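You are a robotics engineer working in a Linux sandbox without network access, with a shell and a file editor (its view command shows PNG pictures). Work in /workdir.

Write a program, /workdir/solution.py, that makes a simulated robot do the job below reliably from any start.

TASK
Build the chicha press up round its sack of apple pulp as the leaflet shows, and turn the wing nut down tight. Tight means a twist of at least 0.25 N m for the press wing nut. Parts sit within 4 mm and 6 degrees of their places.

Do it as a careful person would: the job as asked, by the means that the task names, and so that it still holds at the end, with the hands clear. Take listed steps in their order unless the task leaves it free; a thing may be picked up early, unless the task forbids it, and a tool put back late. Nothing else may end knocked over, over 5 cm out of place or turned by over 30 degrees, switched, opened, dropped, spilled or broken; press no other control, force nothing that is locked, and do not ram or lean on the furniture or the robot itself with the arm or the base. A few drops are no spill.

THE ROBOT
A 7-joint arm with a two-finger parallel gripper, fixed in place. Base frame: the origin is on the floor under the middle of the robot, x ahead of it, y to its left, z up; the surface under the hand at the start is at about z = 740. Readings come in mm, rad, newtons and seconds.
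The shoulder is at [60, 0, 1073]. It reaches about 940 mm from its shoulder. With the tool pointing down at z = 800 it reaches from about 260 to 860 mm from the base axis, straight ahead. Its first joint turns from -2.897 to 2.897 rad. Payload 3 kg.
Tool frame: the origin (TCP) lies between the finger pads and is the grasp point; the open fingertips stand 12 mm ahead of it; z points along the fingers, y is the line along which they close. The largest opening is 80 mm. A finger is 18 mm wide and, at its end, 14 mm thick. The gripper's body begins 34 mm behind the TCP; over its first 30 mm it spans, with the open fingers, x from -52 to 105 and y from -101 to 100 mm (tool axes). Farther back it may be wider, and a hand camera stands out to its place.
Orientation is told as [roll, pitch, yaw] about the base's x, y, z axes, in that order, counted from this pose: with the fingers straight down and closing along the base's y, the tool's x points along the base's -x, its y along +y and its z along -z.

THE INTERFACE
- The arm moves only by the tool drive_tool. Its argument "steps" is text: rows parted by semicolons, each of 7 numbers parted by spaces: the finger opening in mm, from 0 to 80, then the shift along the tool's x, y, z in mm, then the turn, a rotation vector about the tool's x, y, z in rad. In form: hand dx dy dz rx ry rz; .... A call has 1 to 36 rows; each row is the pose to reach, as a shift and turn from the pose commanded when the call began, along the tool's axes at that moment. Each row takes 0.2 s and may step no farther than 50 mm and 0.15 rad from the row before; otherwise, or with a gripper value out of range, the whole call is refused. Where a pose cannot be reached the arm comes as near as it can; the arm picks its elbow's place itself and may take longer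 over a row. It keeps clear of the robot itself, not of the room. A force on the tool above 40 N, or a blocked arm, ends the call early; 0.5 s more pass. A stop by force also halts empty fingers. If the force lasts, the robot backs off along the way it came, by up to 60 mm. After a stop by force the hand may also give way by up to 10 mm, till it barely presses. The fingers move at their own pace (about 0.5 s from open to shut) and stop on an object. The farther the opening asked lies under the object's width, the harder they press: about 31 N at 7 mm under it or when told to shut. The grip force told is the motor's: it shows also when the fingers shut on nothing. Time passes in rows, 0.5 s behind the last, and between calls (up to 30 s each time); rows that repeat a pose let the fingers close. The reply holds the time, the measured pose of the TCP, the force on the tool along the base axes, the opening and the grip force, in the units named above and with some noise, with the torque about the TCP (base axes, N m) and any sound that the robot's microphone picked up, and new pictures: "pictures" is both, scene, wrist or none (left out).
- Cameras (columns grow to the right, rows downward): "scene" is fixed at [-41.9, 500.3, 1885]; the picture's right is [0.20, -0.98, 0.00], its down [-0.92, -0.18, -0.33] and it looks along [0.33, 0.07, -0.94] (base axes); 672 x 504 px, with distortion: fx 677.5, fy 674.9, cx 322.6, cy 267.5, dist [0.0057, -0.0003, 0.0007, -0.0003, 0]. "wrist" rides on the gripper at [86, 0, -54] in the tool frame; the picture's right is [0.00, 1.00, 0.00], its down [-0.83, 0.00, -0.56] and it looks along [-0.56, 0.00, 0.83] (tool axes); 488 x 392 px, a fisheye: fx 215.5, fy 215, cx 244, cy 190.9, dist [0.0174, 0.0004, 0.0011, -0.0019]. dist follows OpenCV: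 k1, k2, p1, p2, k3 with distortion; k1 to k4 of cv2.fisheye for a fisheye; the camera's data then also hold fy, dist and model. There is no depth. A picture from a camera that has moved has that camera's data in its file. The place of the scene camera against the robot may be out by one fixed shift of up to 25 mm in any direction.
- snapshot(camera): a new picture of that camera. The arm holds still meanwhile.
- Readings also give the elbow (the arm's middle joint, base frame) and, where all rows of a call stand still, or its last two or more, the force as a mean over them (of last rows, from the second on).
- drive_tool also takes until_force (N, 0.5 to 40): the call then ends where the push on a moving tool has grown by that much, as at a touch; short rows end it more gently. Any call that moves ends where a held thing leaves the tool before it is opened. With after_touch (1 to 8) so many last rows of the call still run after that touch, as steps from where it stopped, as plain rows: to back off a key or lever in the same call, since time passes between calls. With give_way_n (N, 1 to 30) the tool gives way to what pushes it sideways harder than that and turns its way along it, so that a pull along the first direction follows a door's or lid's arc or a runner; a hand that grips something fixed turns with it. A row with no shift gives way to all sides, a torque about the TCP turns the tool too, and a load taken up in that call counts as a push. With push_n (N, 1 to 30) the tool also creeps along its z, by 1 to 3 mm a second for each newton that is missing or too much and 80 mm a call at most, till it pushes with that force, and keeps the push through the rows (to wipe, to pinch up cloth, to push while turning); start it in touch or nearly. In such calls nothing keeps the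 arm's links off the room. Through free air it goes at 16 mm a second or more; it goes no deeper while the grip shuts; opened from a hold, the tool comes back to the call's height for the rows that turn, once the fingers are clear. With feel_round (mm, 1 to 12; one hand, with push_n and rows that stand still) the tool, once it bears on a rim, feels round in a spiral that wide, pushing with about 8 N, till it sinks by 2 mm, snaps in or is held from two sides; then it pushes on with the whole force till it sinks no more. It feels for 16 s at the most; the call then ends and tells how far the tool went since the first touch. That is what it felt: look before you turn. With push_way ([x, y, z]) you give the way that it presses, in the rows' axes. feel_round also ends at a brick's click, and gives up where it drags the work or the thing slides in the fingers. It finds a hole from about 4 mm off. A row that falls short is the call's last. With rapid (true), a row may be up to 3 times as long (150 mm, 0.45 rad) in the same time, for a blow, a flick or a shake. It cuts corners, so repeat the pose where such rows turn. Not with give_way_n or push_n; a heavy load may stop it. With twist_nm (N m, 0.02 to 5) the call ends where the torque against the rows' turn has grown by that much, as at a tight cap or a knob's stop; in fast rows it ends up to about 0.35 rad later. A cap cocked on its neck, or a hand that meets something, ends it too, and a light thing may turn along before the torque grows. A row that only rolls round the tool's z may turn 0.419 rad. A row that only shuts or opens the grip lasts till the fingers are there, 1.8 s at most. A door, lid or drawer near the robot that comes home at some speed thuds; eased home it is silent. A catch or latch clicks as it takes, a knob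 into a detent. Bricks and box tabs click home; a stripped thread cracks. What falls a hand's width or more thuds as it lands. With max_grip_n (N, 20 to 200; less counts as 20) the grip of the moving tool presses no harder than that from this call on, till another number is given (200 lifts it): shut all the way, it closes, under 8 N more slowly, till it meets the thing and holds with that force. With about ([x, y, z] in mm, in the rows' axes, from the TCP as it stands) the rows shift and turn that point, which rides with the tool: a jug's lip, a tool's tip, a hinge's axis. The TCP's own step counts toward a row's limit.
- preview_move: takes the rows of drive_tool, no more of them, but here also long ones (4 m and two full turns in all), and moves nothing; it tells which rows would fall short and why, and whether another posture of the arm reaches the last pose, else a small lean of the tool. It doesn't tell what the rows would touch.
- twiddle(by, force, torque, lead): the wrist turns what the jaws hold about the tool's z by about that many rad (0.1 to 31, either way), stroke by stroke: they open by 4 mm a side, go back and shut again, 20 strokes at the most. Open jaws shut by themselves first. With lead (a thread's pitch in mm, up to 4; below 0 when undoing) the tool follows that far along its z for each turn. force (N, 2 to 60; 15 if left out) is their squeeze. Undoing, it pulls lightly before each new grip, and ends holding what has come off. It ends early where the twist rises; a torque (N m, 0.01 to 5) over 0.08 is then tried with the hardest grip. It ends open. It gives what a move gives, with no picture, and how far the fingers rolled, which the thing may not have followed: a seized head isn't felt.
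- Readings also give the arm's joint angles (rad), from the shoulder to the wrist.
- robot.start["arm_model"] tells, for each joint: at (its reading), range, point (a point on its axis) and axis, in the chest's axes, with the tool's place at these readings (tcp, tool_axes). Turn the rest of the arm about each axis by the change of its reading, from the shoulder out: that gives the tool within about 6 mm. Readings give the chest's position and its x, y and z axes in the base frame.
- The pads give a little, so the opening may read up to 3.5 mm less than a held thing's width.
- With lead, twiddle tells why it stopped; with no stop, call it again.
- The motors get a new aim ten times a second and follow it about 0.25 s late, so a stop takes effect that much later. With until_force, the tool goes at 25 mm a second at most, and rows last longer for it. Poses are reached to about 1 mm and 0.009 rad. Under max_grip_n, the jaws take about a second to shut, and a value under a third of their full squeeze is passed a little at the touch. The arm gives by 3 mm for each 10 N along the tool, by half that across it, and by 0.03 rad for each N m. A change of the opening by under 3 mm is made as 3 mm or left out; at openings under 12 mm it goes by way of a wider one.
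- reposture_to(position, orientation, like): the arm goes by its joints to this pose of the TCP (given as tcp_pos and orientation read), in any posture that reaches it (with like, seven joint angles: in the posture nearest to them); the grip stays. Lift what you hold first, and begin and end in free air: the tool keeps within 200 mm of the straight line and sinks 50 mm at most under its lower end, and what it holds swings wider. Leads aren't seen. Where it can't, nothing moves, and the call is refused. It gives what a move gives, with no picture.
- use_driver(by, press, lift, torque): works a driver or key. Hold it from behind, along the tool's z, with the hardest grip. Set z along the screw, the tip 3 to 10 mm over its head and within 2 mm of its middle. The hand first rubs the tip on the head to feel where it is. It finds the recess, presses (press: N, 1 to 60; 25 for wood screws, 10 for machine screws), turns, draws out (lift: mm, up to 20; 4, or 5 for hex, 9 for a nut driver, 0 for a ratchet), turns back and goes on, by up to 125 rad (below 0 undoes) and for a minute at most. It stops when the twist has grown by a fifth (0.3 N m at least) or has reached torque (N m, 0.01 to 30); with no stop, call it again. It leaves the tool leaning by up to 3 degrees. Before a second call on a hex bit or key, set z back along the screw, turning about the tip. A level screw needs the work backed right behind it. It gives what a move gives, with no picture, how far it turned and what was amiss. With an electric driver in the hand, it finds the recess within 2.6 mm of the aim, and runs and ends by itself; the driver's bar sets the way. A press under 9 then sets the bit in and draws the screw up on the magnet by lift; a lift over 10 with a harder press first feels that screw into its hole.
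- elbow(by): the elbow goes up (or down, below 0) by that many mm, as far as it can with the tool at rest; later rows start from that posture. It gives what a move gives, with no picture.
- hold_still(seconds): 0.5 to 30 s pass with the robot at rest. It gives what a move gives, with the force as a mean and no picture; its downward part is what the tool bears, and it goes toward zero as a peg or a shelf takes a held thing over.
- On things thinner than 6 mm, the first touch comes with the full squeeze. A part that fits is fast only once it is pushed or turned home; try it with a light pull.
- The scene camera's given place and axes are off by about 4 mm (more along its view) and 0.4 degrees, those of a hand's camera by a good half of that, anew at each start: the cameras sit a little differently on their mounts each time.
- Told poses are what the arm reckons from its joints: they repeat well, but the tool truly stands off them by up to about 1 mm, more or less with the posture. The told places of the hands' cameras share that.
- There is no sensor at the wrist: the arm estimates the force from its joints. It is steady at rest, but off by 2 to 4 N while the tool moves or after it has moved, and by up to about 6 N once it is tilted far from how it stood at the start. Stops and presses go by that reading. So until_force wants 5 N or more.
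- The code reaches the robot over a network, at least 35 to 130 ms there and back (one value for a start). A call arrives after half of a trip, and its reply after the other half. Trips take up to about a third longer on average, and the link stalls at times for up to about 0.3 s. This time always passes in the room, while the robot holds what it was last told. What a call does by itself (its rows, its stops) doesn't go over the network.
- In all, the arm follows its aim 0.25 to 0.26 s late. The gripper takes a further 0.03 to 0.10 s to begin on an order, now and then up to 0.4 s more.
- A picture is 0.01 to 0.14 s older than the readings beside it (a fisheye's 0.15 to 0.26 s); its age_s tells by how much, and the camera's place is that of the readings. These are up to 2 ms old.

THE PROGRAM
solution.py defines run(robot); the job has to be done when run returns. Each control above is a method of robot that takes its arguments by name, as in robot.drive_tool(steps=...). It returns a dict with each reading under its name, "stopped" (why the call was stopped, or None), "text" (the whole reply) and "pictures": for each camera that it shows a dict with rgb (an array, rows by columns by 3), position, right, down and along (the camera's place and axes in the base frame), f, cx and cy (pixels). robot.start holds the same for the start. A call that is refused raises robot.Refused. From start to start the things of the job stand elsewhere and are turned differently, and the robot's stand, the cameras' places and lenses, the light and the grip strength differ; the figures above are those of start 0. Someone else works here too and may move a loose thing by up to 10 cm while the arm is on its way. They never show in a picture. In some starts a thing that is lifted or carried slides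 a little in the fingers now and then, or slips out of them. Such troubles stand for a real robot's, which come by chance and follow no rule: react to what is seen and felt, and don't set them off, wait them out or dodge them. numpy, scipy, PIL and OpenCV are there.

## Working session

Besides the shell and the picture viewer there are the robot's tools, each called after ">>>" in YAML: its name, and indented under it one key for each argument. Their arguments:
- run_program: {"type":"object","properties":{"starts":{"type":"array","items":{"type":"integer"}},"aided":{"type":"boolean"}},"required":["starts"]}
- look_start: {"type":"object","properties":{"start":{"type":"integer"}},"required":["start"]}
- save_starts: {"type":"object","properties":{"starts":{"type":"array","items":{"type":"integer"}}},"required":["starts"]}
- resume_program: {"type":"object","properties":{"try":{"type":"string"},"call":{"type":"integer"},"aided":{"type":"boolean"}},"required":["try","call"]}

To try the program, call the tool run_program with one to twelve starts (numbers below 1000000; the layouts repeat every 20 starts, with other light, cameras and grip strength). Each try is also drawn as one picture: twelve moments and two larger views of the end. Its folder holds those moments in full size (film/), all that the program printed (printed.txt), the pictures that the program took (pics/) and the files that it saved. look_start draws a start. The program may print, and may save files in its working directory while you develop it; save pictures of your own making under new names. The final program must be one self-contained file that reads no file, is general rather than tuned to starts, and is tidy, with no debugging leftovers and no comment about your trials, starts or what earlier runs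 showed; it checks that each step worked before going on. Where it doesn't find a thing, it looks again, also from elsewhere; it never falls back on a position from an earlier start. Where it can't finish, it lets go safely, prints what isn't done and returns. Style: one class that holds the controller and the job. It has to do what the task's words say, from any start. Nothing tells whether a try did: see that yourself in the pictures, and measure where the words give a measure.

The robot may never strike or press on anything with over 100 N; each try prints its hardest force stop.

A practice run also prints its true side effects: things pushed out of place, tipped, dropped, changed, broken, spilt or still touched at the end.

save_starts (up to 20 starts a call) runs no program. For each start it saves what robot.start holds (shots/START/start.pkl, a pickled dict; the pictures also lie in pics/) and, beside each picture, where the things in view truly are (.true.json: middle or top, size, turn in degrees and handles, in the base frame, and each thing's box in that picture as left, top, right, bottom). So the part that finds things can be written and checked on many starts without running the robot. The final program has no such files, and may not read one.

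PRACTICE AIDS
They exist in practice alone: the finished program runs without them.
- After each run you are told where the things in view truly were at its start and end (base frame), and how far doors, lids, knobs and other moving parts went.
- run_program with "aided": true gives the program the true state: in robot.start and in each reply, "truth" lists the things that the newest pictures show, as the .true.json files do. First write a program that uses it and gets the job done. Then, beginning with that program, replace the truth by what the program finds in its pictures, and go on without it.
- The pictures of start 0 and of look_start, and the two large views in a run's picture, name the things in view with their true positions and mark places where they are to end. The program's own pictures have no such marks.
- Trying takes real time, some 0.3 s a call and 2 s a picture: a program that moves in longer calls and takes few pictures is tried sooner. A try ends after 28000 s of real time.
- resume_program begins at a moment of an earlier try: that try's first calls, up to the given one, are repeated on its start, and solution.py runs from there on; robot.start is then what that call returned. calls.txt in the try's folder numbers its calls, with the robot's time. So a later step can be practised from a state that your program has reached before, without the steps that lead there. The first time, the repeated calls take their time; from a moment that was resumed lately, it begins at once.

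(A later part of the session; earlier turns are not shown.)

```bash
cd /workdir && cat src/20_vision.py src/30_search.py
```

```text
    # ------------------------------------------------------------------ pictures

    def make_view(self, picture, tool=None):
        """A picture made ready for fitting: colour classes and the directions of its edges."""
        rgb = np.asarray(picture['rgb'], np.uint8)
        view = Record(told=camera_pose(picture), rgb=rgb, tool=tool,
                      focal=np.array([picture['f'], picture.get('fy', picture['f'])]), opening=self.opening,
                      centre=np.array([picture['cx'], picture['cy']]), dist=np.array(picture.get('dist', [0] * 5)),
                      fisheye=picture.get('model') == 'fisheye')
        soft = np.log(cv2.GaussianBlur(rgb.astype(np.float32), (0, 0), 0.7) + 12)
        dx, dy = (cv2.Sobel(soft, cv2.CV_32F, *d, scale=0.125) for d in ((1, 0), (0, 1)))
        tensor = cv2.GaussianBlur(np.dstack([(dx * dx - dy * dy).sum(2), 2 * (dx * dy).sum(2),
                                             (dx * dx + dy * dy).sum(2)]), (0, 0), 0.8)
        view.depth = np.broadcast_to(np.uint16(FAR), rgb.shape[:2])
        view.flow = (127 * tensor[..., :2] / (tensor[..., 2:] + 0.035 ** 2)).astype(np.int8)
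        self.update_view(view)
        return view

    def aim(self, views):
        """Corrects the told poses of the hand camera by its calibration."""
        for view in views:
            view.axes, view.position = view.told[0].T, view.told[1]
            if view.tool is not None:
                view.position = view.position + self.mount[:3] @ view.axes
                view.axes = turn(self.mount[3:]).T @ view.axes

    def update_view(self, view):
        """Applies the camera's calibration and white balance, and masks the hand."""
        self.aim([view])
        tint = self.tints(view) - self.white
        chroma = tint.sum(2)
        hue = tint[..., 1] / np.maximum(chroma, 1e-3)
        view.colours = (np.select([hue > 0.5, hue > 0.2], [WOOD, BROWN], RED) * (chroma > 0.27)).astype(np.uint8)
        view.blind = np.zeros(chroma.shape, np.uint8)
        if view.tool is not None:
            rows, columns = np.indices(chroma.shape)
            view.blind[np.hypot(columns - view.centre[0], rows - view.centre[1]) > 236] = 1
            for s in hand_solids(view.opening)[:6]:
                corners = np.array(list(itertools.product(*zip(s.low - 0.5, s.high + 0.5))))
                pixels = self.project(view, corners @ view.tool[0].T + view.tool[1])
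                cv2.fillConvexPoly(view.blind, cv2.convexHull(np.rint(pixels).astype(np.int32)), 1)
            body = np.c_[np.full(15, 19.0), np.linspace(-101, 101, 15), np.full(15, -32.0)]
            rim = np.vstack([self.project(view, body @ view.tool[0].T + view.tool[1]), [[600, 500], [-100, 500]]])
            cv2.fillPoly(view.blind, [np.rint(rim).astype(np.int32)], 1)
        view.blind[:2] = view.blind[-2:] = view.blind[:, :2] = view.blind[:, -2:] = 1

    @staticmethod
    def tints(view):
        """Log ratios of red to green and of green to blue."""
        return -np.diff(np.log(cv2.GaussianBlur(view.rgb.astype(np.float32), (0, 0), 0.8) + 4), axis=2)

    @staticmethod
    def project(view, points):
        q = (points - view.position) @ view.axes.T
        k = view.dist
        if view.fisheye:
            r = np.hypot(q[..., 0], q[..., 1]) + 1e-9
            angle = np.arctan2(r, q[..., 2])
            square = np.minimum(angle * angle, 2.5)
            scale = angle * (1 + square * (k[0] + square * (k[1] + square * (k[2] + square * k[3])))) / r
        else:
            scale = 1 / np.maximum(q[..., 2], 1.0)
            scale = scale * (1 + k[0] * (q[..., 0] ** 2 + q[..., 1] ** 2) * scale ** 2)
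        return q[..., :2] * scale[..., None] * view.focal + view.centre

    @staticmethod
    def pixel_index(view, pixels):
        height, width = view.blind.shape
        return (np.clip(pixels[..., 1] + 0.5, 0, height - 1).astype(int),
                np.clip(pixels[..., 0] + 0.5, 0, width - 1).astype(int))

    @staticmethod
    def depths(view, rays, things):
        """How far rays from the camera go till they meet one of these things."""
        depths = np.full(rays.shape[:-1], np.inf)
        for thing in things:
            axes, origin = thing.pose
            offset = origin - view.position
            near = offset @ offset - (rays @ offset) ** 2 < thing.shape.size ** 2
            if near.any():
                local = rays[near] @ axes
                depths[near] = np.min([depths[near]] + [ray_to(s, -offset @ axes, local) for s in thing.shape.bulk], 0)
        return depths

    def hidden(self, view, points, things):
        rays = points - view.position
        return self.depths(view, unit(rays), things) < np.linalg.norm(rays, axis=-1) - 1.5

    def shade(self, views):
        """Gives each view a depth picture of the things that are known."""
        for view in views:
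            height, width = view.blind.shape
            flat = (np.dstack(np.meshgrid(np.arange(0.5, width, 2), np.arange(0.5, height, 2))) - view.centre) / view.focal
            angle = np.linalg.norm(flat, axis=2, keepdims=True)
            angle = angle / (1 + view.dist[0] * angle ** 2)
            rays = np.dstack([unit(flat) * np.sin(angle), np.cos(angle)]) @ view.axes
            depth = cv2.erode(np.minimum(self.depths(view, rays, self.things), FAR).astype(np.uint16), np.ones((2, 2)))
            view.depth = cv2.resize(depth, (width, height), interpolation=cv2.INTER_NEAREST)

    def nearest_views(self, views, point, count):
        """The views that show a point best."""
        shown = [v for v in views if not v.blind[self.pixel_index(v, self.project(v, point))]]
        return sorted(shown, key=lambda v: np.linalg.norm(v.position - point))[:count]

    def colour_share(self, views, points, colour, fresh=False):
        """For each point, the share of the views in which it has this colour; fresh leaves known things out."""
        votes, weights = np.zeros(points.shape[:-1]), np.zeros(points.shape[:-1])
        for view in views:
            index = self.pixel_index(view, self.project(view, points))
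            distance, depth = np.linalg.norm(points - view.position, axis=-1), view.depth[index]
            right = view.colours[index] == colour
            weight = (view.blind[index] == 0) * (distance < depth + 4) * np.clip(2.5 - distance / 260, 0.02, 1)
            if fresh:
                weight *= np.where(right & (depth < FAR), 0.1, 1)
            votes += weight * right
            weights += weight
        return votes / np.maximum(weights, 0.7 if len(views) > 1 else 0.01)

    # ------------------------------------------------------------------ fitting shapes

    def edge_samples(self, view, edges, axes, origins):
        """Where edges show for one pose or many: points, pixels, unit normals and weights."""
        eye = np.einsum('...ij,...i->...j', axes, view.position - origins)
        first, second = (eye @ n.T > (n * edges[:, :3]).sum(1) for n in (edges[:, 6:9], edges[:, 9:12]))
        weights = np.where(first ^ second, 1.0, 0.5 * (first & (edges[:, 12] == 0)))
        back = np.swapaxes(axes, -1, -2)
        points = edges[:, :3] @ back + origins[..., None, :]
        pixels = self.project(view, points)
        along = self.project(view, points + edges[:, 3:6] @ back) - pixels
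        length = np.hypot(along[..., 0], along[..., 1]) + 1e-9
        scale = view.focal[0] / np.linalg.norm(origins - view.position, axis=-1)[..., None]
        weights = weights * np.minimum(length / scale, 1) * (view.blind[self.pixel_index(view, pixels)] == 0)
        return points, pixels, along[..., ::-1] * [-1, 1] / length[..., None], weights

    def edge_match(self, view, pixels, normals):
        """1 where the picture has an edge across the normal, -1 where it has one along it."""
        flow = view.flow[self.pixel_index(view, pixels)]
        u, v = normals[..., 0], normals[..., 1]
        return (flow[..., 0] * (u * u - v * v) + flow[..., 1] * (2 * u * v)) / 127

    def rate_poses(self, kind, axes, origins, views, samples):
        """How well each of many poses matches the edges in the views."""
        edges = self.shapes[kind].edges
        edges = edges[edges[:, 12] == 0][:samples].astype(np.float32)
        reach = 480 + self.shapes[kind].size
        totals, weights = np.zeros(len(origins)), np.full(len(origins), 0.4 * len(edges))
        for view in views:
            nearness = np.clip((reach - np.linalg.norm(origins - view.position, axis=1)) / 120, 0, 1)
            near = np.flatnonzero(nearness * (view.blind[self.pixel_index(view, self.project(view, origins))] == 0))
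            for batch in np.array_split(near, 1 + len(near) * len(edges) // 30000):
                points, pixels, normals, shown = self.edge_samples(view, edges, axes[batch], origins[batch])
                shown *= np.linalg.norm(points - view.position, axis=-1) < view.depth[self.pixel_index(view, pixels)] + 8
                totals[batch] += nearness[batch] * (shown * self.edge_match(view, pixels, normals)).sum(1)
                weights[batch] += nearness[batch] * shown.sum(1)
        return totals / weights

    def visible_edges(self, view, thing):
        points, pixels, normals, weights = self.edge_samples(view, thing.shape.edges, *thing.pose)
        seen = weights > 0.15
        seen[seen] = ~self.hidden(view, points[seen], [thing] + [t for t in self.things if t is not thing])
        return points[seen], pixels[seen], normals[seen], weights[seen]

    def match(self, thing, views):
        """How well a thing's edges and colour show where it is thought to be, and how much of it is in view."""
        total = weight = coloured = faces = 0.0
        skin = thing.shape.skin[:150]
        points, outward = skin[:, :3] @ thing.pose[0].T + thing.pose[1], skin[:, 3:] @ thing.pose[0].T
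        for view in views:
            _, pixels, normals, weights = self.visible_edges(view, thing)
            total += weights @ self.edge_match(view, pixels, normals)
            weight += weights.sum()
            index = self.pixel_index(view, self.project(view, points))
            facing = np.maximum((unit(view.position - points) * outward).sum(1), 0) * (view.blind[index] == 0)
            facing *= ~self.hidden(view, points, [thing] + [t for t in self.things if t is not thing])
            coloured += facing @ (view.colours[index] == thing.shape.colour)
            faces += facing.sum()
        return Record(edges=total / (weight + 2), colour=coloured / (faces + 1e-6), amount=weight)

    @staticmethod
    def find_edges(view, pixels, normals, reach):
        """The offset, in pixels along each normal, of the likeliest edge, and that edge's strength."""
        steps = np.arange(-reach - 1.5, reach + 1.6, 0.5)
        spots = pixels[:, None] + steps[:, None] * normals[:, None]
        image, side = view.rgb.astype(np.float32), (normals[:, ::-1] * [-1, 1])[:, None]
        profile = sum(cv2.remap(image, (spots + k * side).astype(np.float32), None, cv2.INTER_CUBIC,
                                borderMode=cv2.BORDER_REPLICATE) for k in (-1.2, 0, 1.2)) / 3
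        slope = np.linalg.norm(profile[:, 2:] - profile[:, :-2], axis=2)
        before, here, after = slope[:, :-2], slope[:, 1:-1], slope[:, 2:]
        contrast = here / (profile[:, 2:-2].mean(2) + 25) * (here >= before) * (here > after)
        merit = np.sqrt(np.minimum(contrast, 0.5)) * np.exp(-(steps[2:-2] / reach) ** 2)
        best = np.arange(len(pixels)), merit.argmax(1)
        fine = 0.25 * (before - after)[best] / np.minimum((before - 2 * here + after)[best], -1e-6)
        return steps[2:-2][best[1]] + np.clip(fine, -0.3, 0.3), contrast[best]

    def finger_edges(self, view):
        edges = np.array([edge for a, b in FINGER_EDGES for edge in line(a, b, X, X, 2)])
        ends = np.array([edges[:, :3], edges[:, :3] + edges[:, 3:6]]) + view.opening / 2 * Y
        points, ahead = np.hstack([ends, ends * (1, -1, 1)]) @ view.tool[0].T + view.tool[1]
        pixels = self.project(view, points)
        return points, pixels, unit(self.project(view, ahead) - pixels)[:, ::-1] * [-1, 1], np.full(len(points), 0.5)

    def edge_equations(self, view, samples, reach, pivot):
        """Linear equations for a thing's shift and turn, and for those of the camera on its mount."""
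        points, pixels, normals, weights = samples
        if not len(points):
            return np.zeros((0, 12)), np.zeros(0), np.zeros(0)
        offsets, contrast = self.find_edges(view, pixels, normals, reach)
        slope = np.stack([((self.project(view, points + 0.1 * e) - pixels) * normals).sum(1) for e in (X, Y, Z)], 1) * 10
        rows = np.hstack([slope, np.cross(points - pivot, slope),
                          -slope @ view.axes.T, -np.cross(points - view.position, slope) @ view.axes.T])
        return rows, offsets, weights * np.clip(contrast / 0.08 - 0.4, 0, 1)

    def fit(self, thing, views, slack=FLAT, reaches=(4, 3, 2, 1.5, 1.5), frame=None):
        """Moves a thing onto its edges in the views; slack is how far it may be off, along and about a frame."""
        axes, pivot = frame or (np.eye(3), self.middle(thing))
        basis, moved = np.kron(np.eye(2), axes) * slack, np.zeros(6)
        for reach in reaches:
            equations = [self.edge_equations(view, self.visible_edges(view, thing), reach, pivot) for view in views]
            rows, offsets, weights = map(np.concatenate, zip(*equations))
            step = solve(rows[:, :6] @ basis, offsets, weights, reach, np.full(6, 0.5), moved)
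            moved += step
            shift, spin = np.split(basis @ step, 2)
            thing.pose = turn(spin) @ thing.pose[0], turn(spin) @ (thing.pose[1] - pivot) + pivot + shift

    def hunt(self, thing, views, slack, frame=None):
        """Fits a thing that may be far off, starting from many poses about its own, and gives its rating."""
        axes, pivot = frame or (np.eye(3), self.middle(thing))
        first, tries = thing.pose, []
        for k in range(30):
            shift, spin = np.split(np.kron(np.eye(2), axes) @ (self.random.normal(size=6) * slack * np.sqrt(k / 10)), 2)
            thing.pose = compose((turn(spin), pivot + shift), shifted(first, -pivot))
            self.fit(thing, views, slack, (12, 8, 5, 3, 2, 1.5) if k else (5, 3, 2, 1.5), frame)
            tries.append((self.rating(thing, views) + 0.05 * (k == 0), -k, thing.pose))
        thing.pose = max(tries)[2]
        return self.rating(thing, views)

    def fit_mount(self, views):
        """Fits the hand camera's place on its mount to the fingers and the press; tells how well both then match."""
        press, prior = self.press, np.r_[0.01, 0.01, 10, (0.5 / MOUNT) ** 2]
        for reach in (8, 6, 5, 4, 3, 3, 2, 2, 1.5):
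            self.aim(views)
            equations = []
            for view in views:
                rows, offsets, weights = self.edge_equations(view, self.finger_edges(view), reach, press.pose[1])
                equations += [(rows * (np.arange(12) > 5), offsets, weights),
                              self.edge_equations(view, self.visible_edges(view, press), reach, press.pose[1])]
            rows, offsets, weights = map(np.concatenate, zip(*equations))
            step = solve(np.delete(rows, [2, 3, 4], 1), offsets, weights, reach, prior, np.r_[0, 0, 0, self.mount])
            press.pose = turn(step[2] * Z) @ press.pose[0], press.pose[1] + (*step[:2], 0)
            self.mount = self.mount + step[3:]
        self.aim(views)
        fingers = np.mean([self.edge_match(view, *self.finger_edges(view)[1:3]) for view in views])
        return fingers + self.match(press, views).edges

    def calibrate(self, views):
        """Keeps the best of many fits of the mount."""
        near = [view for view in views if np.linalg.norm(view.position - self.press.pose[1]) < 450]
        first, tries = self.press.pose, []
        for k in range(12):
            self.mount, self.press.pose = self.random.normal(size=6) * MOUNT * min(k / 4, 1), first
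            tries.append((self.fit_mount(near), k, self.mount, self.press.pose))
        self.mount, self.press.pose = max(tries)[2:]
        for view in views:
            self.update_view(view)

    def thing(self, kind, pose):
        return Record(kind=kind, shape=self.shapes[kind], pose=pose, place=None, doubtful=True, score=1.0)

    def balance_white(self, views, centre):
        """Takes the table's colour as neutral."""
        points = self.grid(centre, 250, 10) + TABLE * Z
        tints = np.vstack([self.tints(v)[self.pixel_index(v, self.project(v, points))][
            v.blind[self.pixel_index(v, self.project(v, points))] == 0] for v in views])
        self.white = np.median(tints[tints.sum(1) < np.percentile(tints.sum(1), 20) + 0.12], 0)
        for view in views:
            self.update_view(view)

    @staticmethod
    def grid(centre, radius, step):
        """Points at height zero that cover a disc."""
        ticks = np.arange(-(radius // step), radius // step + 1) * step
        offsets = np.array([(x, y, 0.0) for x in ticks for y in ticks if x * x + y * y <= radius * radius])
        return offsets + np.array([centre[0], centre[1], 0.0])

    # ------------------------------------------------------------------ finding things

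    def spot_press(self, views, cells):
        """The likeliest of these places for the red pan with its sack, and how well it fits."""
        cells = cells[self.colour_share(views, cells + SACK_TOP * Z, WOOD) > 0.3]
        if not len(cells):
            return 0.0, None
        ring = turn(np.outer(np.arange(16) * np.pi / 8, Z)) @ X
        pan, sack, beyond = (self.colour_share(views, cells[:, None] + radius * ring + height * Z, colour).mean(1)
                             for radius, height, colour in ((92, 62, RED), (36, SACK_TOP, WOOD), (118, 68, RED)))
        scores = (pan - beyond) * sack
        return scores.max(), cells[scores > scores.max() - 0.03].mean(0)

    def find_press(self, views, guess):
        score, origin = self.spot_press(views, self.grid(guess, 200, 6) + TABLE * Z)
        if score < 0.25:
            return None
        views = self.nearest_views(views, origin + SACK_TOP * Z, 8)
        press = self.thing('press', (np.eye(3), origin))
        spins = turn(np.outer(np.radians(np.arange(0, 360, 1.5)), Z))
        feet = np.array([turn(a * Z) @ (r, y, h) for a, h in zip(np.radians([60, 180, 300, 0]), (6, 6, 6, 48))
                         for r in (112, 120) for y in (-8, 8)])
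        for reaches in ((6, 4, 3), (3, 2, 1.5)):
            self.fit(press, views, FLAT * [1, 1, 0, 0, 0, 0], reaches)
            scores = self.rate_poses('press', spins, np.tile(press.pose[1], (len(spins), 1)), views, 600)
            scores += 0.3 * self.colour_share(views, feet @ spins.transpose(0, 2, 1) + press.pose[1], RED).mean(1)
            press.pose = spins[scores.argmax()], press.pose[1]
        self.fit(press, views, FLAT, (2, 1.5))
        return press if self.match(press, views).edges > 0.3 else None

    def loose_colour(self, views, colour, centre, radius, heights, step=5):
        """Points above the table that show a colour which no known thing accounts for."""
        cells = self.grid(centre, radius, step) + TABLE * Z
        found = []
        for height in heights:
            points = cells + height * Z
            points = points[self.colour_share(views, points, colour, fresh=True) > 0.65]
            if colour == BROWN:
                points = points[self.colour_share(views, points + (110 - height) * Z, BROWN) < 0.6]
            found.append(points)
        return np.vstack(found)

    def colour_rating(self, kind, axes, origins, views):
        skin = self.shapes[kind].skin[:12]
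        points = (skin[:, :3] - 2.5 * skin[:, 3:]) @ axes.transpose(0, 2, 1) + origins[:, None]
        return self.colour_share(views, points, self.shapes[kind].colour).mean(1)

    def resting_poses(self, kind, rest, views, centre, radius):
        """Many poses in which a thing might rest on the table in this way."""
        form = self.shapes[kind]
        heights = form.cloud @ rest[2]
        spins = turn(np.outer(np.arange(0, form.period if rest[2, 2] > 0.5 else 2 * np.pi, 9 / form.span), Z)) @ rest
        if form.colour is None:
            spins = turn(np.outer(np.radians(np.arange(-15, 16, 2.5)), Z)) @ self.press.pose[0]
            cells = self.grid(centre, radius, 9) + TABLE * Z
            cells = cells[(cells - self.press.pose[1]) @ self.press.pose[0][:, 0] < -100]
        elif form.colour == NEUTRAL:
            cells = self.grid(centre, radius, 4 + form.span // 60) + TABLE * Z
        else:
            cells = self.loose_colour(views, form.colour, centre, radius, [form.middle @ rest[2] - heights.min()])
        origins = (cells[:, None] - spins @ form.middle).reshape(-1, 3)
        origins[:, 2] = TABLE - heights.min()
        return np.tile(spins, (len(cells), 1, 1)), origins

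    def strewn_poses(self, kind, views, centre, radius):
        """Many poses of any turn about the places that show a thing's colour."""
        form = self.shapes[kind]
        cells = self.loose_colour(views, form.colour, centre, radius, np.arange(6, 100, 9))
        if not len(cells):
            return np.zeros((0, 3, 3)), cells
        axes = Rotation.from_quat(self.random.normal(size=(60000, 4))).as_matrix()
        anchors = form.skin[self.random.integers(len(form.skin), size=len(axes))]
        origins = self.random.choice(cells, len(axes)) - np.einsum('nij,nj->ni', axes, anchors[:, :3] - 4 * anchors[:, 3:])
        above = (axes[:, 2] @ form.skin[:60, :3].T).min(1) + origins[:, 2] > TABLE - 4
        return axes[above], origins[above]

    def improve(self, kind, axes, origins, views, slack, count):
        """Breeds the best of many poses; gives the best distinct ones."""
        form = self.shapes[kind]
        coloured = form.colour not in (None, NEUTRAL)

        def rate(samples):
            scores = self.rate_poses(kind, axes, origins, views, samples)
            return scores + 0.5 * self.colour_rating(kind, axes, origins, views) if coloured else scores

        def distinct(scores, number):
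            marks = np.hstack([origins + axes @ form.middle, abs(axes[:, :, form.long_axis]) * 0.6 * form.span])
            chosen, scores = [], scores.copy()
            while len(chosen) < number and np.isfinite(scores.max()):
                chosen.append(scores.argmax())
                scores[np.linalg.norm(marks - marks[chosen[-1]], axis=1) < 12] = -np.inf
            return chosen

        first = self.colour_rating(kind, axes, origins, views) if coloured else rate(14)
        best = np.argsort(-first)[:2500]
        axes, origins = axes[best], origins[best]
        scores = rate(36)
        mask = (slack > 0) * np.repeat([1, 1.5 / form.span], 3)
        for spread, number in zip((4, 3, 2.5, 2, 1.5) if slack.all() else (2.5, 1.5), (50, 35, 25, 20, 15)):
            best = distinct(scores, number // (1 + (not slack.all())) + 2 * count)
            noise = self.random.normal(size=(len(best), 24, 6)) * mask * spread
            noise[:, 0] = 0
            roll = axes[best][:, None, :, form.long_axis] * self.random.normal(size=(len(best), 24, 1)) * 0.1 * spread
            noise[:, 1:, 3:] += roll[:, 1:] * (slack.all())
            axes = turn(noise[..., 3:].reshape(-1, 3)) @ np.repeat(axes[best], 24, 0)
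            origins = (origins[best][:, None] + noise[..., :3]).reshape(-1, 3)
            scores = rate(60)
        return [(axes[k], origins[k]) for k in distinct(scores, 2 * count + 3)]

    def overlaps(self, thing):
        """Whether a thing would lie inside another or in the table."""
        points = thing.shape.skin[:200, :3] @ thing.pose[0].T + thing.pose[1]
        inside = points[:, 2] < TABLE - 4
        for other in self.things:
            if other is not thing and np.linalg.norm(other.pose[1] - thing.pose[1]) < other.shape.size + thing.shape.size:
                local = (points - other.pose[1]) @ other.pose[0]
                inside |= np.min([gap_to(s, local) for s in other.shape.solids], 0) < (1 if other.kind == thing.kind else -2)
        return inside.mean() > 0.12

    def shows_through(self, thing, views):
        """How plainly the edges of known things show where this one, if it were real, would hide them."""
        total = weight = 0.0
        for view, other in itertools.product(views, self.things):
            points, pixels, normals, weights = self.visible_edges(view, other)
            total += (weights * self.hidden(view, points, [thing])) @ self.edge_match(view, pixels, normals)
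            weight += weights @ self.hidden(view, points, [thing])
        return total / (weight + 8)

    def rating(self, thing, views):
        """How sure it is that a thing is where it is thought to be: above 0.4 where it is."""
        match = self.match(thing, views)
        return match.edges * (min(1, match.colour / 0.7) if thing.shape.colour is not None else 1)

    def search(self, kind, count, views, centre, radius, rest):
        """Adds up to so many things of a kind that rest in this way, or lie anyhow where rest is None."""
        slack = FREE if rest is None else FLAT
        self.shade(views)
        axes, origins = (self.strewn_poses(kind, views, centre, radius) if rest is None else
                         self.resting_poses(kind, rest, views, centre, radius))
        rated = []
        for pose in self.improve(kind, axes, origins, views, slack, count) if len(axes) else ():
            thing = self.thing(kind, pose)
            near = self.nearest_views(views, self.middle(thing), 6)
            if near and not self.overlaps(thing):
                self.fit(thing, near, slack, (3, 2, 1.5))
                if self.rating(thing, near) > 0.25:
                    self.refit(thing, near)
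                    rated.append((self.rating(thing, near), len(rated), thing, near))
        for rating, _, thing, near in sorted(rated, reverse=True):
            if count > 0 and rating > SURE and not self.overlaps(thing) and self.shows_through(thing, near) < rating - 0.12:
                thing.score = rating
                self.things.append(thing)
                count -= 1

    def refit(self, thing, views):
        """Fits a thing with all its freedoms; one that rests flat on the table is kept flat."""
        if thing.kind in ('leaflet', 'rack'):
            return self.fit(thing, views, FLAT, (3, 2, 1.5))
        starts, tries = [thing.pose], []
        if thing.kind == 'stave':
            starts.append(shifted(thing.pose, 11 * Z))
        if thing.shape.mirror:
            starts.append(compose(thing.pose, (turn(np.pi * Y), 2 * thing.shape.mirror * Z)))
        for pose in starts:
            thing.pose = pose
            self.fit(thing, views, FREE, (3, 2, 1.5))
            self.lay_down(thing, views)
            doubt = 0.04 * self.overturned(thing) + 0.2 * self.overlaps(thing)
            tries.append((self.rating(thing, views) - doubt, -len(tries), thing.pose))
        thing.pose = max(tries)[2]

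    def lay_down(self, thing, views):
        """Sets a thing flat on the table where it nearly is so."""
        axes, origin = thing.pose
        up = np.round(axes[2]) * (abs(axes[2]) > np.cos(0.08))
        bottom = (thing.shape.cloud @ up).min()
        if up.any() and abs(self.middle(thing)[2] - thing.shape.middle @ up + bottom - TABLE) < 4.5:
            thing.pose = turn(np.cross(axes @ up, Z)) @ axes, np.r_[origin[:2], TABLE - bottom]
            self.fit(thing, views, FLAT, (2, 1.5))

    @staticmethod
    def middle(thing):
        return thing.pose[0] @ thing.shape.middle + thing.pose[1]

    def missing(self, kind):
        return max(0, STOCK[kind] - sum(t.kind == kind for t in self.things))

    def search_all(self, views, centre, radius, thorough=True):
        """Looks for whatever is missing: upright first, then in other rests, then lying anyhow."""
        for stage in range(3 if thorough else 1):
            for kind in STOCK:
                rests = [self.shapes[kind].rests[:1], self.shapes[kind].rests[1:],
                         [None] * 3 * (self.shapes[kind].colour not in (None, NEUTRAL))][stage]
                for rest in rests:
                    if self.missing(kind):
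                        self.search(kind, self.missing(kind), views, centre, radius, rest)
```

```bash
cd /workdir && cat src/40_plan.py src/45_survey.py
```

```text
    # ------------------------------------------------------------------ planning

    def lay_out(self):
        """Where the parts go, in the leaflet's order."""
        def place(kind, angle, at, outward, way, leeway, drops=(0,)):
            facing = self.press.pose[0] @ turn(angle * Z)
            return Place(kind, [(facing, self.press.pose[1] + facing @ at)], way, leeway, facing @ outward, drops)
        halves = -np.pi / 2, np.pi / 2
        wings = heading(self.press.pose[1] - self.shoulder) - heading(self.press.pose[0][:, 0]) + 1.2
        return [
            *(place('stave', k * np.pi / 5 + np.pi / 2, (0, -POCKET_RADIUS, POCKET_FLOOR + STAVE_LENGTH / 2), -Y,
                    [(4, 125), (0, 28)], 18, (0, *np.arange(7, 16, 1.2))) for k in (-2, -3, -4, 5, 4, -1, 0, 1, 2, 3)),
            place('hoop', 0, (0, 0, HOOP_SEAT), X, [(0, 25)], 11, (1, 3, 6, 8)),
            *(place('plate', a, (0, 0, SACK_TOP), Y, [(8, 60), (1, 52)], 6) for a in halves),
            *(place('block', a, (21, 0, NOTCH_FLOOR + 22.5), X, [(6, 20), (0, 15)], 3.5) for a in halves),
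            place('washer', 0, (0, 0, WASHER_TOP - 6), X, [(0, SPINDLE_TOP - WASHER_TOP + 19)], 20),
            place('nut', wings, (0, 0, THREAD_START), X, [(0, 19)], 4)]

    def reach_table(self, kind, options, poses, levelling=0.0):
        """The tool poses of these grasps on a part in these poses, with a first cost for each.

        With levelling, the hand is held more level by that angle, and the part turns as the fingers shut.
        """
        symmetry = self.grasps[kind][1]
        part_axes = np.concatenate([axes @ symmetry for axes, _ in poses])
        part_origins = np.repeat([origin for _, origin in poses], len(symmetry), 0)
        axes = part_axes @ np.array([g.pose[0] for g in options])[:, None]
        points = np.einsum('sij,gj->gsi', part_axes, [g.pose[1] for g in options]) + part_origins
        if levelling:
            slopes = np.clip(np.arcsin(0.999 * axes[..., 2, 1:2]), -levelling, levelling)
            axes = turn((slopes * unit(np.cross(Z, axes[..., 1]))).reshape(-1, 3)).reshape(axes.shape) @ axes
        tilt = np.arccos(np.clip(-axes[..., 2, 2], -1, 1))
        usable = (tilt < 1.15) & (abs(axes[..., 2, 1]) < 0.8)
        lowest = points[..., 2] + TIP * axes[..., 2, 2] - 9 * abs(axes[..., 2, 0]) - TABLE
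        body = (axes[usable][:, 2] @ corners(hand_solids(0)[6:]).T).min(1) + points[usable][:, 2] + 2 - TABLE
        lowest[usable] = np.minimum(lowest[usable], body)
        usable &= lowest > -15
        costs = np.full(tilt.shape, np.inf)
        costs[usable] = 4 * tilt[usable] ** 2 + np.max([self.posture(axes[usable], points[usable] + rise * Z).strain
                                                        for rise in (0, 80)], 0)
        return Record(axes=axes, points=points, costs=costs, lowest=lowest, options=options,
                      part_axes=part_axes, part_origins=part_origins)

    @staticmethod
    def above(pose, rise):
        """A tool pose raised, at first along the steepest way that open fingers come off a part."""
        closing = pose[0][:, 1]
        return shifted(pose, min(rise, 28) * unit(Z - closing[2] * closing) + max(rise - 28, 0) * Z)

    def tightness(self, pose, opening, cloud, ease=0.0):
        """The cost of the gaps that the hand keeps at a pose and on its way up from there."""
        cloud = cloud[((cloud - pose[1]) ** 2 @ (1, 1, 1) < 420 ** 2) & (cloud[:, 2] > pose[1][2] - 100)]
        least = np.inf
        for rises in ((0,), (12, 28, 50, 80)):
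            swept = np.vstack([cloud + pose[1] - self.above(pose, rise)[1] for rise in rises])
            least = np.minimum(least, self.room(pose, opening, swept))
            if least[0] < 0.75 - ease or least[1] < 2 - ease:
                return np.inf
        fingers, hand = least
        return 0.4 * max(0, 4 - fingers) + 3 * max(0, 0.75 - fingers) + 0.3 * (max(0, 9 - hand) + max(0, 5.5 - hand))

    def blindness(self, tool, part, pose):
        """The share of a part, in this pose, that other things hide from the hand camera."""
        points = part.shape.skin[:16, :3] @ pose[0].T + pose[1]
        camera = Record(position=compose(tool, self.lens)[1])
        return self.hidden(camera, points, [t for t in self.things if t is not part]).mean()

    def wariness(self, tool):
        """The cost of a tool pose near those at which something went wrong."""
        return 4 * sum(np.linalg.norm(at - tool[1]) < 40 and (axes * tool[0]).sum() > 2.97 for axes, at in self.mishaps)

    def best_stance(self, part, table, index, cloud, spreads, drops, limit, ease=0.0):
        """The cheapest way to have the hand at one grasp of a part: tool pose, part pose, opening and drop."""
        best, width = Record(cost=np.inf), table.options[index].width
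        for k in np.argsort(table.costs[index]):
            tool, pose = (table.axes[index, k], table.points[index, k]), (table.part_axes[k], table.part_origins[k])
            if table.costs[index, k] >= min(best.cost, limit):
                break
            if table.lowest[index, k] + max(drops) < 1.5 - ease:
                continue
            least = table.costs[index, k] + self.wariness(tool)
            least += 8 * self.blindness(shifted(tool, 25 * Z), part, shifted(pose, 25 * Z)) ** 2
            for rank, opening in enumerate(np.minimum(np.add(width, spreads), 80)):
                for drop in drops[::-1]:
                    cost = least + 0.8 * rank + 0.02 * drop ** 2
                    if cost < min(best.cost, limit):
                        cost += self.tightness(shifted(tool, drop * Z), opening, cloud, ease)
                    if cost < min(best.cost, limit):
                        best = Record(cost=cost, tool=tool, part=pose, opening=opening, drop=drop)
                    if cost == np.inf:
                        break
        return best

    def plans(self, part, places, levelling=0.0):
        """The cheapest way to take a part to each of these places in turn, where there is one."""
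        grips = self.grasps[part.kind][0]
        pick, others = self.reach_table(part.kind, grips, [part.pose], levelling), self.cloud([part])
        everything = np.vstack([others, self.points_on(part) - Z])
        costs, starts = np.array([g.cost for g in grips]) + pick.costs.min(1), {}
        for place in places:
            indices, best, limit = np.flatnonzero(costs < place.limit), None, place.limit
            if not len(indices):
                continue
            put = self.reach_table(part.kind, [grips[k] for k in indices], place.poses)
            for bound, row, k in sorted(zip(costs[indices] + put.costs.min(1), itertools.count(), indices)):
                if bound >= limit:
                    break
                if k not in starts:
                    starts[k] = self.best_stance(part, pick, k, everything, (26, 18) if levelling else (13, 7), (0,), 2 * AWKWARD)
                    costs[k] = grips[k].cost + starts[k].cost
                end = self.best_stance(part, put, row, others, place.spreads, place.drops, limit - costs[k])
                if costs[k] + end.cost < limit:
                    limit = costs[k] + end.cost
                    best = Record(part=part, place=place, grasp=grips[k], start=starts[k], end=end, cost=limit)
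            if best:
                yield best

    def stance_with_held(self, place):
        """How to have the held part at a place, as it now sits in the fingers; None where that can't be done."""
        part, grasp = self.held.part, Record(pose=inverse(self.held.pose), width=self.held.width)
        table = self.reach_table(part.kind, [grasp], place.poses)
        end = self.best_stance(part, table, 0, self.cloud(), place.spreads, place.drops, 2 * AWKWARD, 1.5)
        return end if np.isfinite(end.cost) else None

    def points_on(self, thing):
        return thing.shape.cloud @ thing.pose[0].T + thing.pose[1]

    def from_press(self, points):
        return np.linalg.norm((points - self.press.pose[1])[..., :2], axis=-1)

    def lying_on(self, part):
        """The loose parts that lie on this one or over it."""
        found = []
        for other in self.loose_parts():
            if other is not part and np.linalg.norm(other.pose[1] - part.pose[1]) < 200:
                local = (self.points_on(other)[:, None] - np.outer(np.arange(8, 60, 6), Z) - part.pose[1]) @ part.pose[0]
                if min(gap_to(s, local).min() for s in part.shape.solids) < -1.4 and self.middle(other)[2] > self.middle(part)[2]:
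                    found.append(other)
        return found

    def comfort(self, points, cloud):
        """How good points on the table are for taking a part there: clear of tall things and in easy reach."""
        tall = cKDTree(cloud[cloud[:, 2] > TABLE + 60, :2]).query(points[..., :2])[0]
        radius = np.linalg.norm(points[..., :2] - self.shoulder[:2], axis=-1)
        return 0.5 * np.minimum(tall, 190) - 0.4 * np.maximum(abs(radius - 525) - 60, 0)

    def open_spots(self, part):
        """A few points on the table, among those seen to bear things, where a part can be taken with ease."""
        hull = cv2.convexHull(np.array(self.seen_on_table, np.float32))
        cells = self.grid(self.press.pose[1], 600, 20)
        cells = cells[[cv2.pointPolygonTest(hull, (x, y), True) > 10 for x, y, _ in cells]]
        cloud = self.cloud([part])
        room = cKDTree(cloud[:, :2]).query(cells[:, :2])[0] - part.shape.span
        merit = (2 * np.minimum(room, 40) + self.comfort(cells, cloud)
                 - 0.03 * np.linalg.norm(cells[:, :2] - part.pose[1][:2], axis=1))
        spots = []
        while len(spots) < 3 and np.isfinite(merit).any():
            spots.append(cells[merit.argmax()])
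            merit[(np.linalg.norm(cells - spots[-1], axis=1) < 110) | (room < 10)] = -np.inf
        return spots

    @staticmethod
    def on_table(part, spot, turns):
        """Poses of a part, turned in these ways, that touch the table with its middle over a spot."""
        return [(axes, np.r_[(spot - axes @ part.shape.middle)[:2], TABLE - (part.shape.cloud @ axes[2]).min()]) for axes in turns]

    def stands(self, part):
        """Whether a part is the right way up."""
        return (part.pose[0] @ self.grasps[part.kind][1])[:, 2, 2].max() > 0.95

    def parkings(self, part, place, rests=None):
        """Ways to set a part down in the open, those first from which it is easiest to bring to its place."""
        now = abs(part.pose[0][2]).argmax()
        rests = sorted(rests or part.shape.rests, key=lambda rest: (rest[2, 2] < 0.5, abs(rest[2]).argmax() == now))
        for rest, spot in itertools.product(rests, self.open_spots(part)):
            spin = heading(spot - self.shoulder)
            if rest[2, 2] > 0.5:
                spin += heading(place.poses[0][0][:, 0]) - heading(place.poses[0][1] - self.shoulder)
            else:
                spin -= heading(rest[:, part.shape.long_axis])
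            for spins in ([spin], spin + np.arange(1, 12) * np.pi / 6):
                poses = self.on_table(part, spot, turn(np.outer(spins, Z)) @ rest)
                yield Place(part.kind, poses, [(0, 15)], 4, limit=2 * AWKWARD)

    def tippings(self, part, tilts=(20, 40, 55, 70, 90, 120, 150, 180)):
        """Ways to set a part down tilted, so that it tips over by itself; the most upright ones come first."""
        spins, spots = turn(np.outer(np.arange(8) * np.pi / 4, Z)), self.open_spots(part)[:2]
        ways = [X] if part.kind in ('hoop', 'washer') else [X, Y, -X, -Y]
        for tilt, spot in itertools.product(np.radians(tilts), spots):
            poses = self.on_table(part, spot, np.concatenate([spins @ turn(tilt * way) for way in ways]))
            yield Place(part.kind, poses, [(0, 25)], 20, spreads=(45, 25, 10), limit=2.5 * AWKWARD, tilted=True)

    def helps(self, part, pose, place):
        """Whether a part in this pose would be out of the way, fit to go to its place, or at least to be stood up."""
        if part.kind != place.kind:
            return True
        before, part.pose = part.pose, pose
        stands = () if self.stands(part) else self.parkings(part, place, part.shape.rests[:1])
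        found = any(self.plans(part, itertools.chain([place], stands)))
        part.pose = before
        return found

    def moves(self, parts, place):
        """Plans that bring one of these parts to a place, then those that bring one to where it is easier to take."""
        for part in parts:
            if part.kind == place.kind:
                yield from self.plans(part, [place])
        for levelling, part in itertools.product((0, 0.35), parts):
            for plan in self.plans(part, self.parkings(part, place), levelling):
                if self.helps(part, plan.end.part, place):
                    yield plan
        for tilts in ((20, 40, 55, 70), (90, 120, 150, 180)):
            for part, levelling in itertools.product(parts, (0, 0.35)):
                yield from self.plans(part, self.tippings(part, tilts), levelling)

    def pushes(self, part):
        """For each direction in which a part can slide, the shift that frees it most; the best come first."""
        others, centre, found = self.cloud([part]), self.middle(part), []
        least = min(6, self.clearance(part.shape, part.pose, others) - 1.5)
        for direction in turn(np.outer(np.arange(24) * np.pi / 12, Z)) @ X:
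            shifts = np.array(list(itertools.takewhile(
                lambda shift: self.clearance(part.shape, shifted(part.pose, shift), others) > least
                and self.from_edge(centre + shift) > min(60, self.from_edge(centre)),
                np.outer(np.arange(10, 111, 10), direction))))[3:]
            if len(shifts):
                gains = 2 * self.comfort(centre + shifts, others) + 0.25 * shifts @ direction
                gains += 15 * abs(direction @ part.pose[0][:, part.shape.long_axis]) ** 8
                found.append((-gains.max(), len(found), shifts[gains.argmax()]))
        return [shift for _, _, shift in sorted(found)]

    def shove_for(self, part, shift):
        """Where the shut fingers start and end to push a part so far; None where there is no room for them."""
        others, body, centre, direction = self.cloud([part]), self.points_on(part), self.middle(part), unit(shift)
        bottom, backs, best = body[:, 2].min(), np.outer(np.arange(0, 130, 5), direction), Record(cost=9)
        leans = [0 * X] + [tilt * turn(k * np.pi / 4 * Z) @ X for tilt in (0.4, 0.6, 0.8) for k in range(8)]
        for lean, quarter, high in itertools.product(leans, range(4), (0, 1)):
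            axes = turn(lean) @ turn((heading(direction) + quarter * np.pi / 2) * Z) @ DOWN
            tip = centre[2] if high else bottom + np.clip(0.3 * (centre[2] - bottom), 3, 10)
            point = np.r_[centre[:2], tip + 9 * abs(axes[2, 0]) + 14.5 * abs(axes[2, 1])] - TIP * axes[:, 2]
            cost = lean @ lean + 3 * high + self.posture(axes, point + shift - backs[10]).strain
            if cost >= best.cost:
                continue
            local = (body[::3] + backs[:, None] - point) @ axes
            gaps = np.min([gap_to(s, local).min(1) for s in hand_solids(0)[:7]], 0)
            start = axes, point - backs[np.flatnonzero(np.r_[True, gaps[1:-1] < 7])[-1] + 1]
            end = shifted(start, shift + 8 * direction)
            cost += self.wariness(start) + max(self.posture(*start).strain, self.posture(*self.above(start, 80)).strain)
            if cost < best.cost:
                cost += self.tightness(start, 0, np.vstack([others, body]), -2)
            if cost < best.cost:
                cost += self.tightness(end, 0, others, -2)
            if cost < best.cost and min(min(self.room((axes, p), 0, others)) for p in between(start[1], end[1], 20)) > 3:
                best = Record(cost=cost, part=part, start=start, end=end, shift=shift)
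        return best if best.cost < 9 else None

    def plan_shove(self, part, place):
        """The push that frees a part, or else the one that gives it most room; or None."""
        shoves = list(itertools.islice(filter(None, (self.shove_for(part, shift) for shift in self.pushes(part))), 6))
        helpful = (shove for shove in shoves if self.helps(part, shifted(part.pose, shove.shift), place))
        return next(itertools.chain(helpful, shoves), None)

    # ------------------------------------------------------------------ looking round

    def vantage(self, point, spin, height=LOOKOUT):
        """A tool pose with a point in the camera's view, at this height above the table or as near it as there is room."""
        facing, cloud = turn((heading(point - self.shoulder) + spin) * Z), self.cloud()
        for level in TABLE + np.r_[np.arange(height, LOOKOUT, 25), LOOKOUT]:
            ahead = self.lens[1][0] - 0.45 * (level - self.lens[1][2] - point[2])
            pose = facing @ DOWN, np.r_[point[:2], level] + ahead * facing[:, 0]
            pose = self.within_reach(self.to_polar(pose, -spin), 300, 670)
            if min(self.room(pose, 80, cloud)) > 20:
                break
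        return pose

    def visit(self, poses):
        views = []
        for pose in poses:
            self.travel(pose, 80)
            views.append(self.look())
        return views

    def circle(self, point, count, height=LOOKOUT):
        """Views of a point from all sides."""
        spins = np.linspace(-1.7, 3.2, count)
        return self.visit([self.vantage(point, spin, height) for spin in (spins if self.joints[6] > -0.8 else spins[::-1])])

    def locate_press(self):
        """Finds the press, and gives the views that show it."""
        pictures = self.robot.start['pictures']
        views = [self.make_view(pictures['wrist'], self.tool), self.make_view(pictures['scene'])]
        self.balance_white(views[:1], self.tool[1])
        cells = self.grid(self.shoulder, 900, 10) + TABLE * Z
        hints = sorted((self.spot_press([view], cells) for view in views), key=lambda hint: -hint[0])
        ring = [np.r_[self.shoulder[:2], TABLE] + turn(azimuth * Z) @ X * 500 for azimuth in (0, 0.7, 1.4, -0.7, -1.4)]
        for point in [point for score, point in hints if score > 0] + ring:
            views = self.visit([self.vantage(point, 0)])
            self.balance_white(views, point)
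            score, point = self.spot_press(views, self.grid(point, 400, 8) + TABLE * Z)
            if score > 0.25:
                views += self.circle(point + 80 * Z, 6)
                self.balance_white(views, point)
                self.press = self.find_press(views, point)
                if self.press:
                    self.things.append(self.press)
                    return views
        raise Trouble('the press was not found')

    def tour(self, twist):
        """Views of the table on both sides of the press."""
        axes, centre = self.press.pose
        spots = [(-120, 230), (-120, 430), (130, 430), (150, 230), (190, 0), (150, -230), (130, -430), (-120, -430), (-120, -230)]
        return self.visit([self.vantage(centre + axes @ (x, y, 30), twist * (-1) ** k) for k, (x, y) in enumerate(spots)])

    def take_stock(self, views):
        """Finds what lies on the table, with a closer look wherever these views leave doubt."""
        self.review(views)
        self.search_all(views, self.press.pose[1], 600)
        for thing in [t for t in self.loose_parts() if t.score < 0.6 or not self.lies_flat(t) or self.overturned(t)]:
            if thing.doubtful and self.knows(thing):
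                self.inspect(self.middle(thing))
        for point in self.unexplained(views):
            if any(self.missing(kind) for kind in self.grasps):
                self.inspect(point)
        self.seen_on_table += [self.middle(t)[:2] for t in self.things if t.kind != 'leaflet']

    def inspect(self, point, radius=130):
        """Takes a close look at a place, and settles what lies there."""
        views = self.circle(point, 4, 150)
        for thing in self.loose_parts():
            if np.linalg.norm((self.middle(thing) - point)[:2]) < 65:
                self.refit(thing, views)
                thing.score, thing.doubtful = self.rating(thing, views), False
                if thing.score < 0.5:
                    self.forget(thing)
        self.review(views)
        known = len(self.things)
        self.search_all(views, point, radius)
        for thing in self.things[known:]:
            thing.doubtful = np.linalg.norm((self.middle(thing) - point)[:2]) > 65

    def unexplained(self, views):
        """The middles of the largest patches that have the colour of a missing part."""
        self.shade(views)
        colours = {self.shapes[kind].colour for kind in self.grasps if self.missing(kind)} - {NEUTRAL}
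        points = np.vstack([np.zeros((0, 3))] + [self.loose_colour(views, colour, self.press.pose[1], 600, (8, 20, 40), 8)
                                                 for colour in colours])
        points = points[self.from_edge(points) > -30]
        patches = []
        while len(points) and len(patches) < 4:
            members = max(cKDTree(points).query_ball_point(points, 45), key=len)
            if len(members) < 8:
                break
            patches.append(points[members].mean(0))
            points = points[np.linalg.norm(points - patches[-1], axis=1) > 90]
        return patches

    def from_edge(self, points):
        """How far points lie inside the work area."""
        return (WORK_AREA - abs((points - self.press.pose[1]) @ self.press.pose[0])[..., :2]).min(-1)

    def review(self, views):
        """Forgets the loose parts that these views show to be gone; gives where they were."""
        gone = []
        for thing in self.loose_parts():
            near = [v for v in self.nearest_views(views, self.middle(thing), 4)
                    if np.linalg.norm(v.position - self.middle(thing)) < 450]
            if near and self.is_gone(thing, near):
                gone.append(self.middle(thing))
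                self.forget(thing)
        return gone

    def is_gone(self, thing, views):
        if self.match(thing, views).amount < 0.15 * len(thing.shape.edges) or self.rating(thing, views) > 0.25:
            return False
        trial = self.thing(thing.kind, thing.pose)
        self.things, things = [t for t in self.things if t is not thing], self.things
        self.fit(trial, views, FLAT / 4, (3, 2))
        gone, self.things = self.rating(trial, views) < 0.25, things
        return gone

    def knows(self, thing):
        return any(t is thing for t in self.things)

    def forget(self, thing):
        self.things = [t for t in self.things if t is not thing]

    def loose_parts(self, kind=None):
        return [t for t in self.things if t.kind in ([kind] if kind else self.grasps)
                and not t.place and not (self.held and t is self.held.part)]

    @staticmethod
    def overturned(thing):
        return bool(thing.shape.mirror) and thing.pose[0][2, 2] < 0

    def lies_flat(self, thing):
        heights = thing.shape.cloud @ thing.pose[0][2] + thing.pose[1][2]
        return abs(thing.pose[0][2]).max() > 0.9999 and abs(heights.min() - TABLE) < 0.5
```

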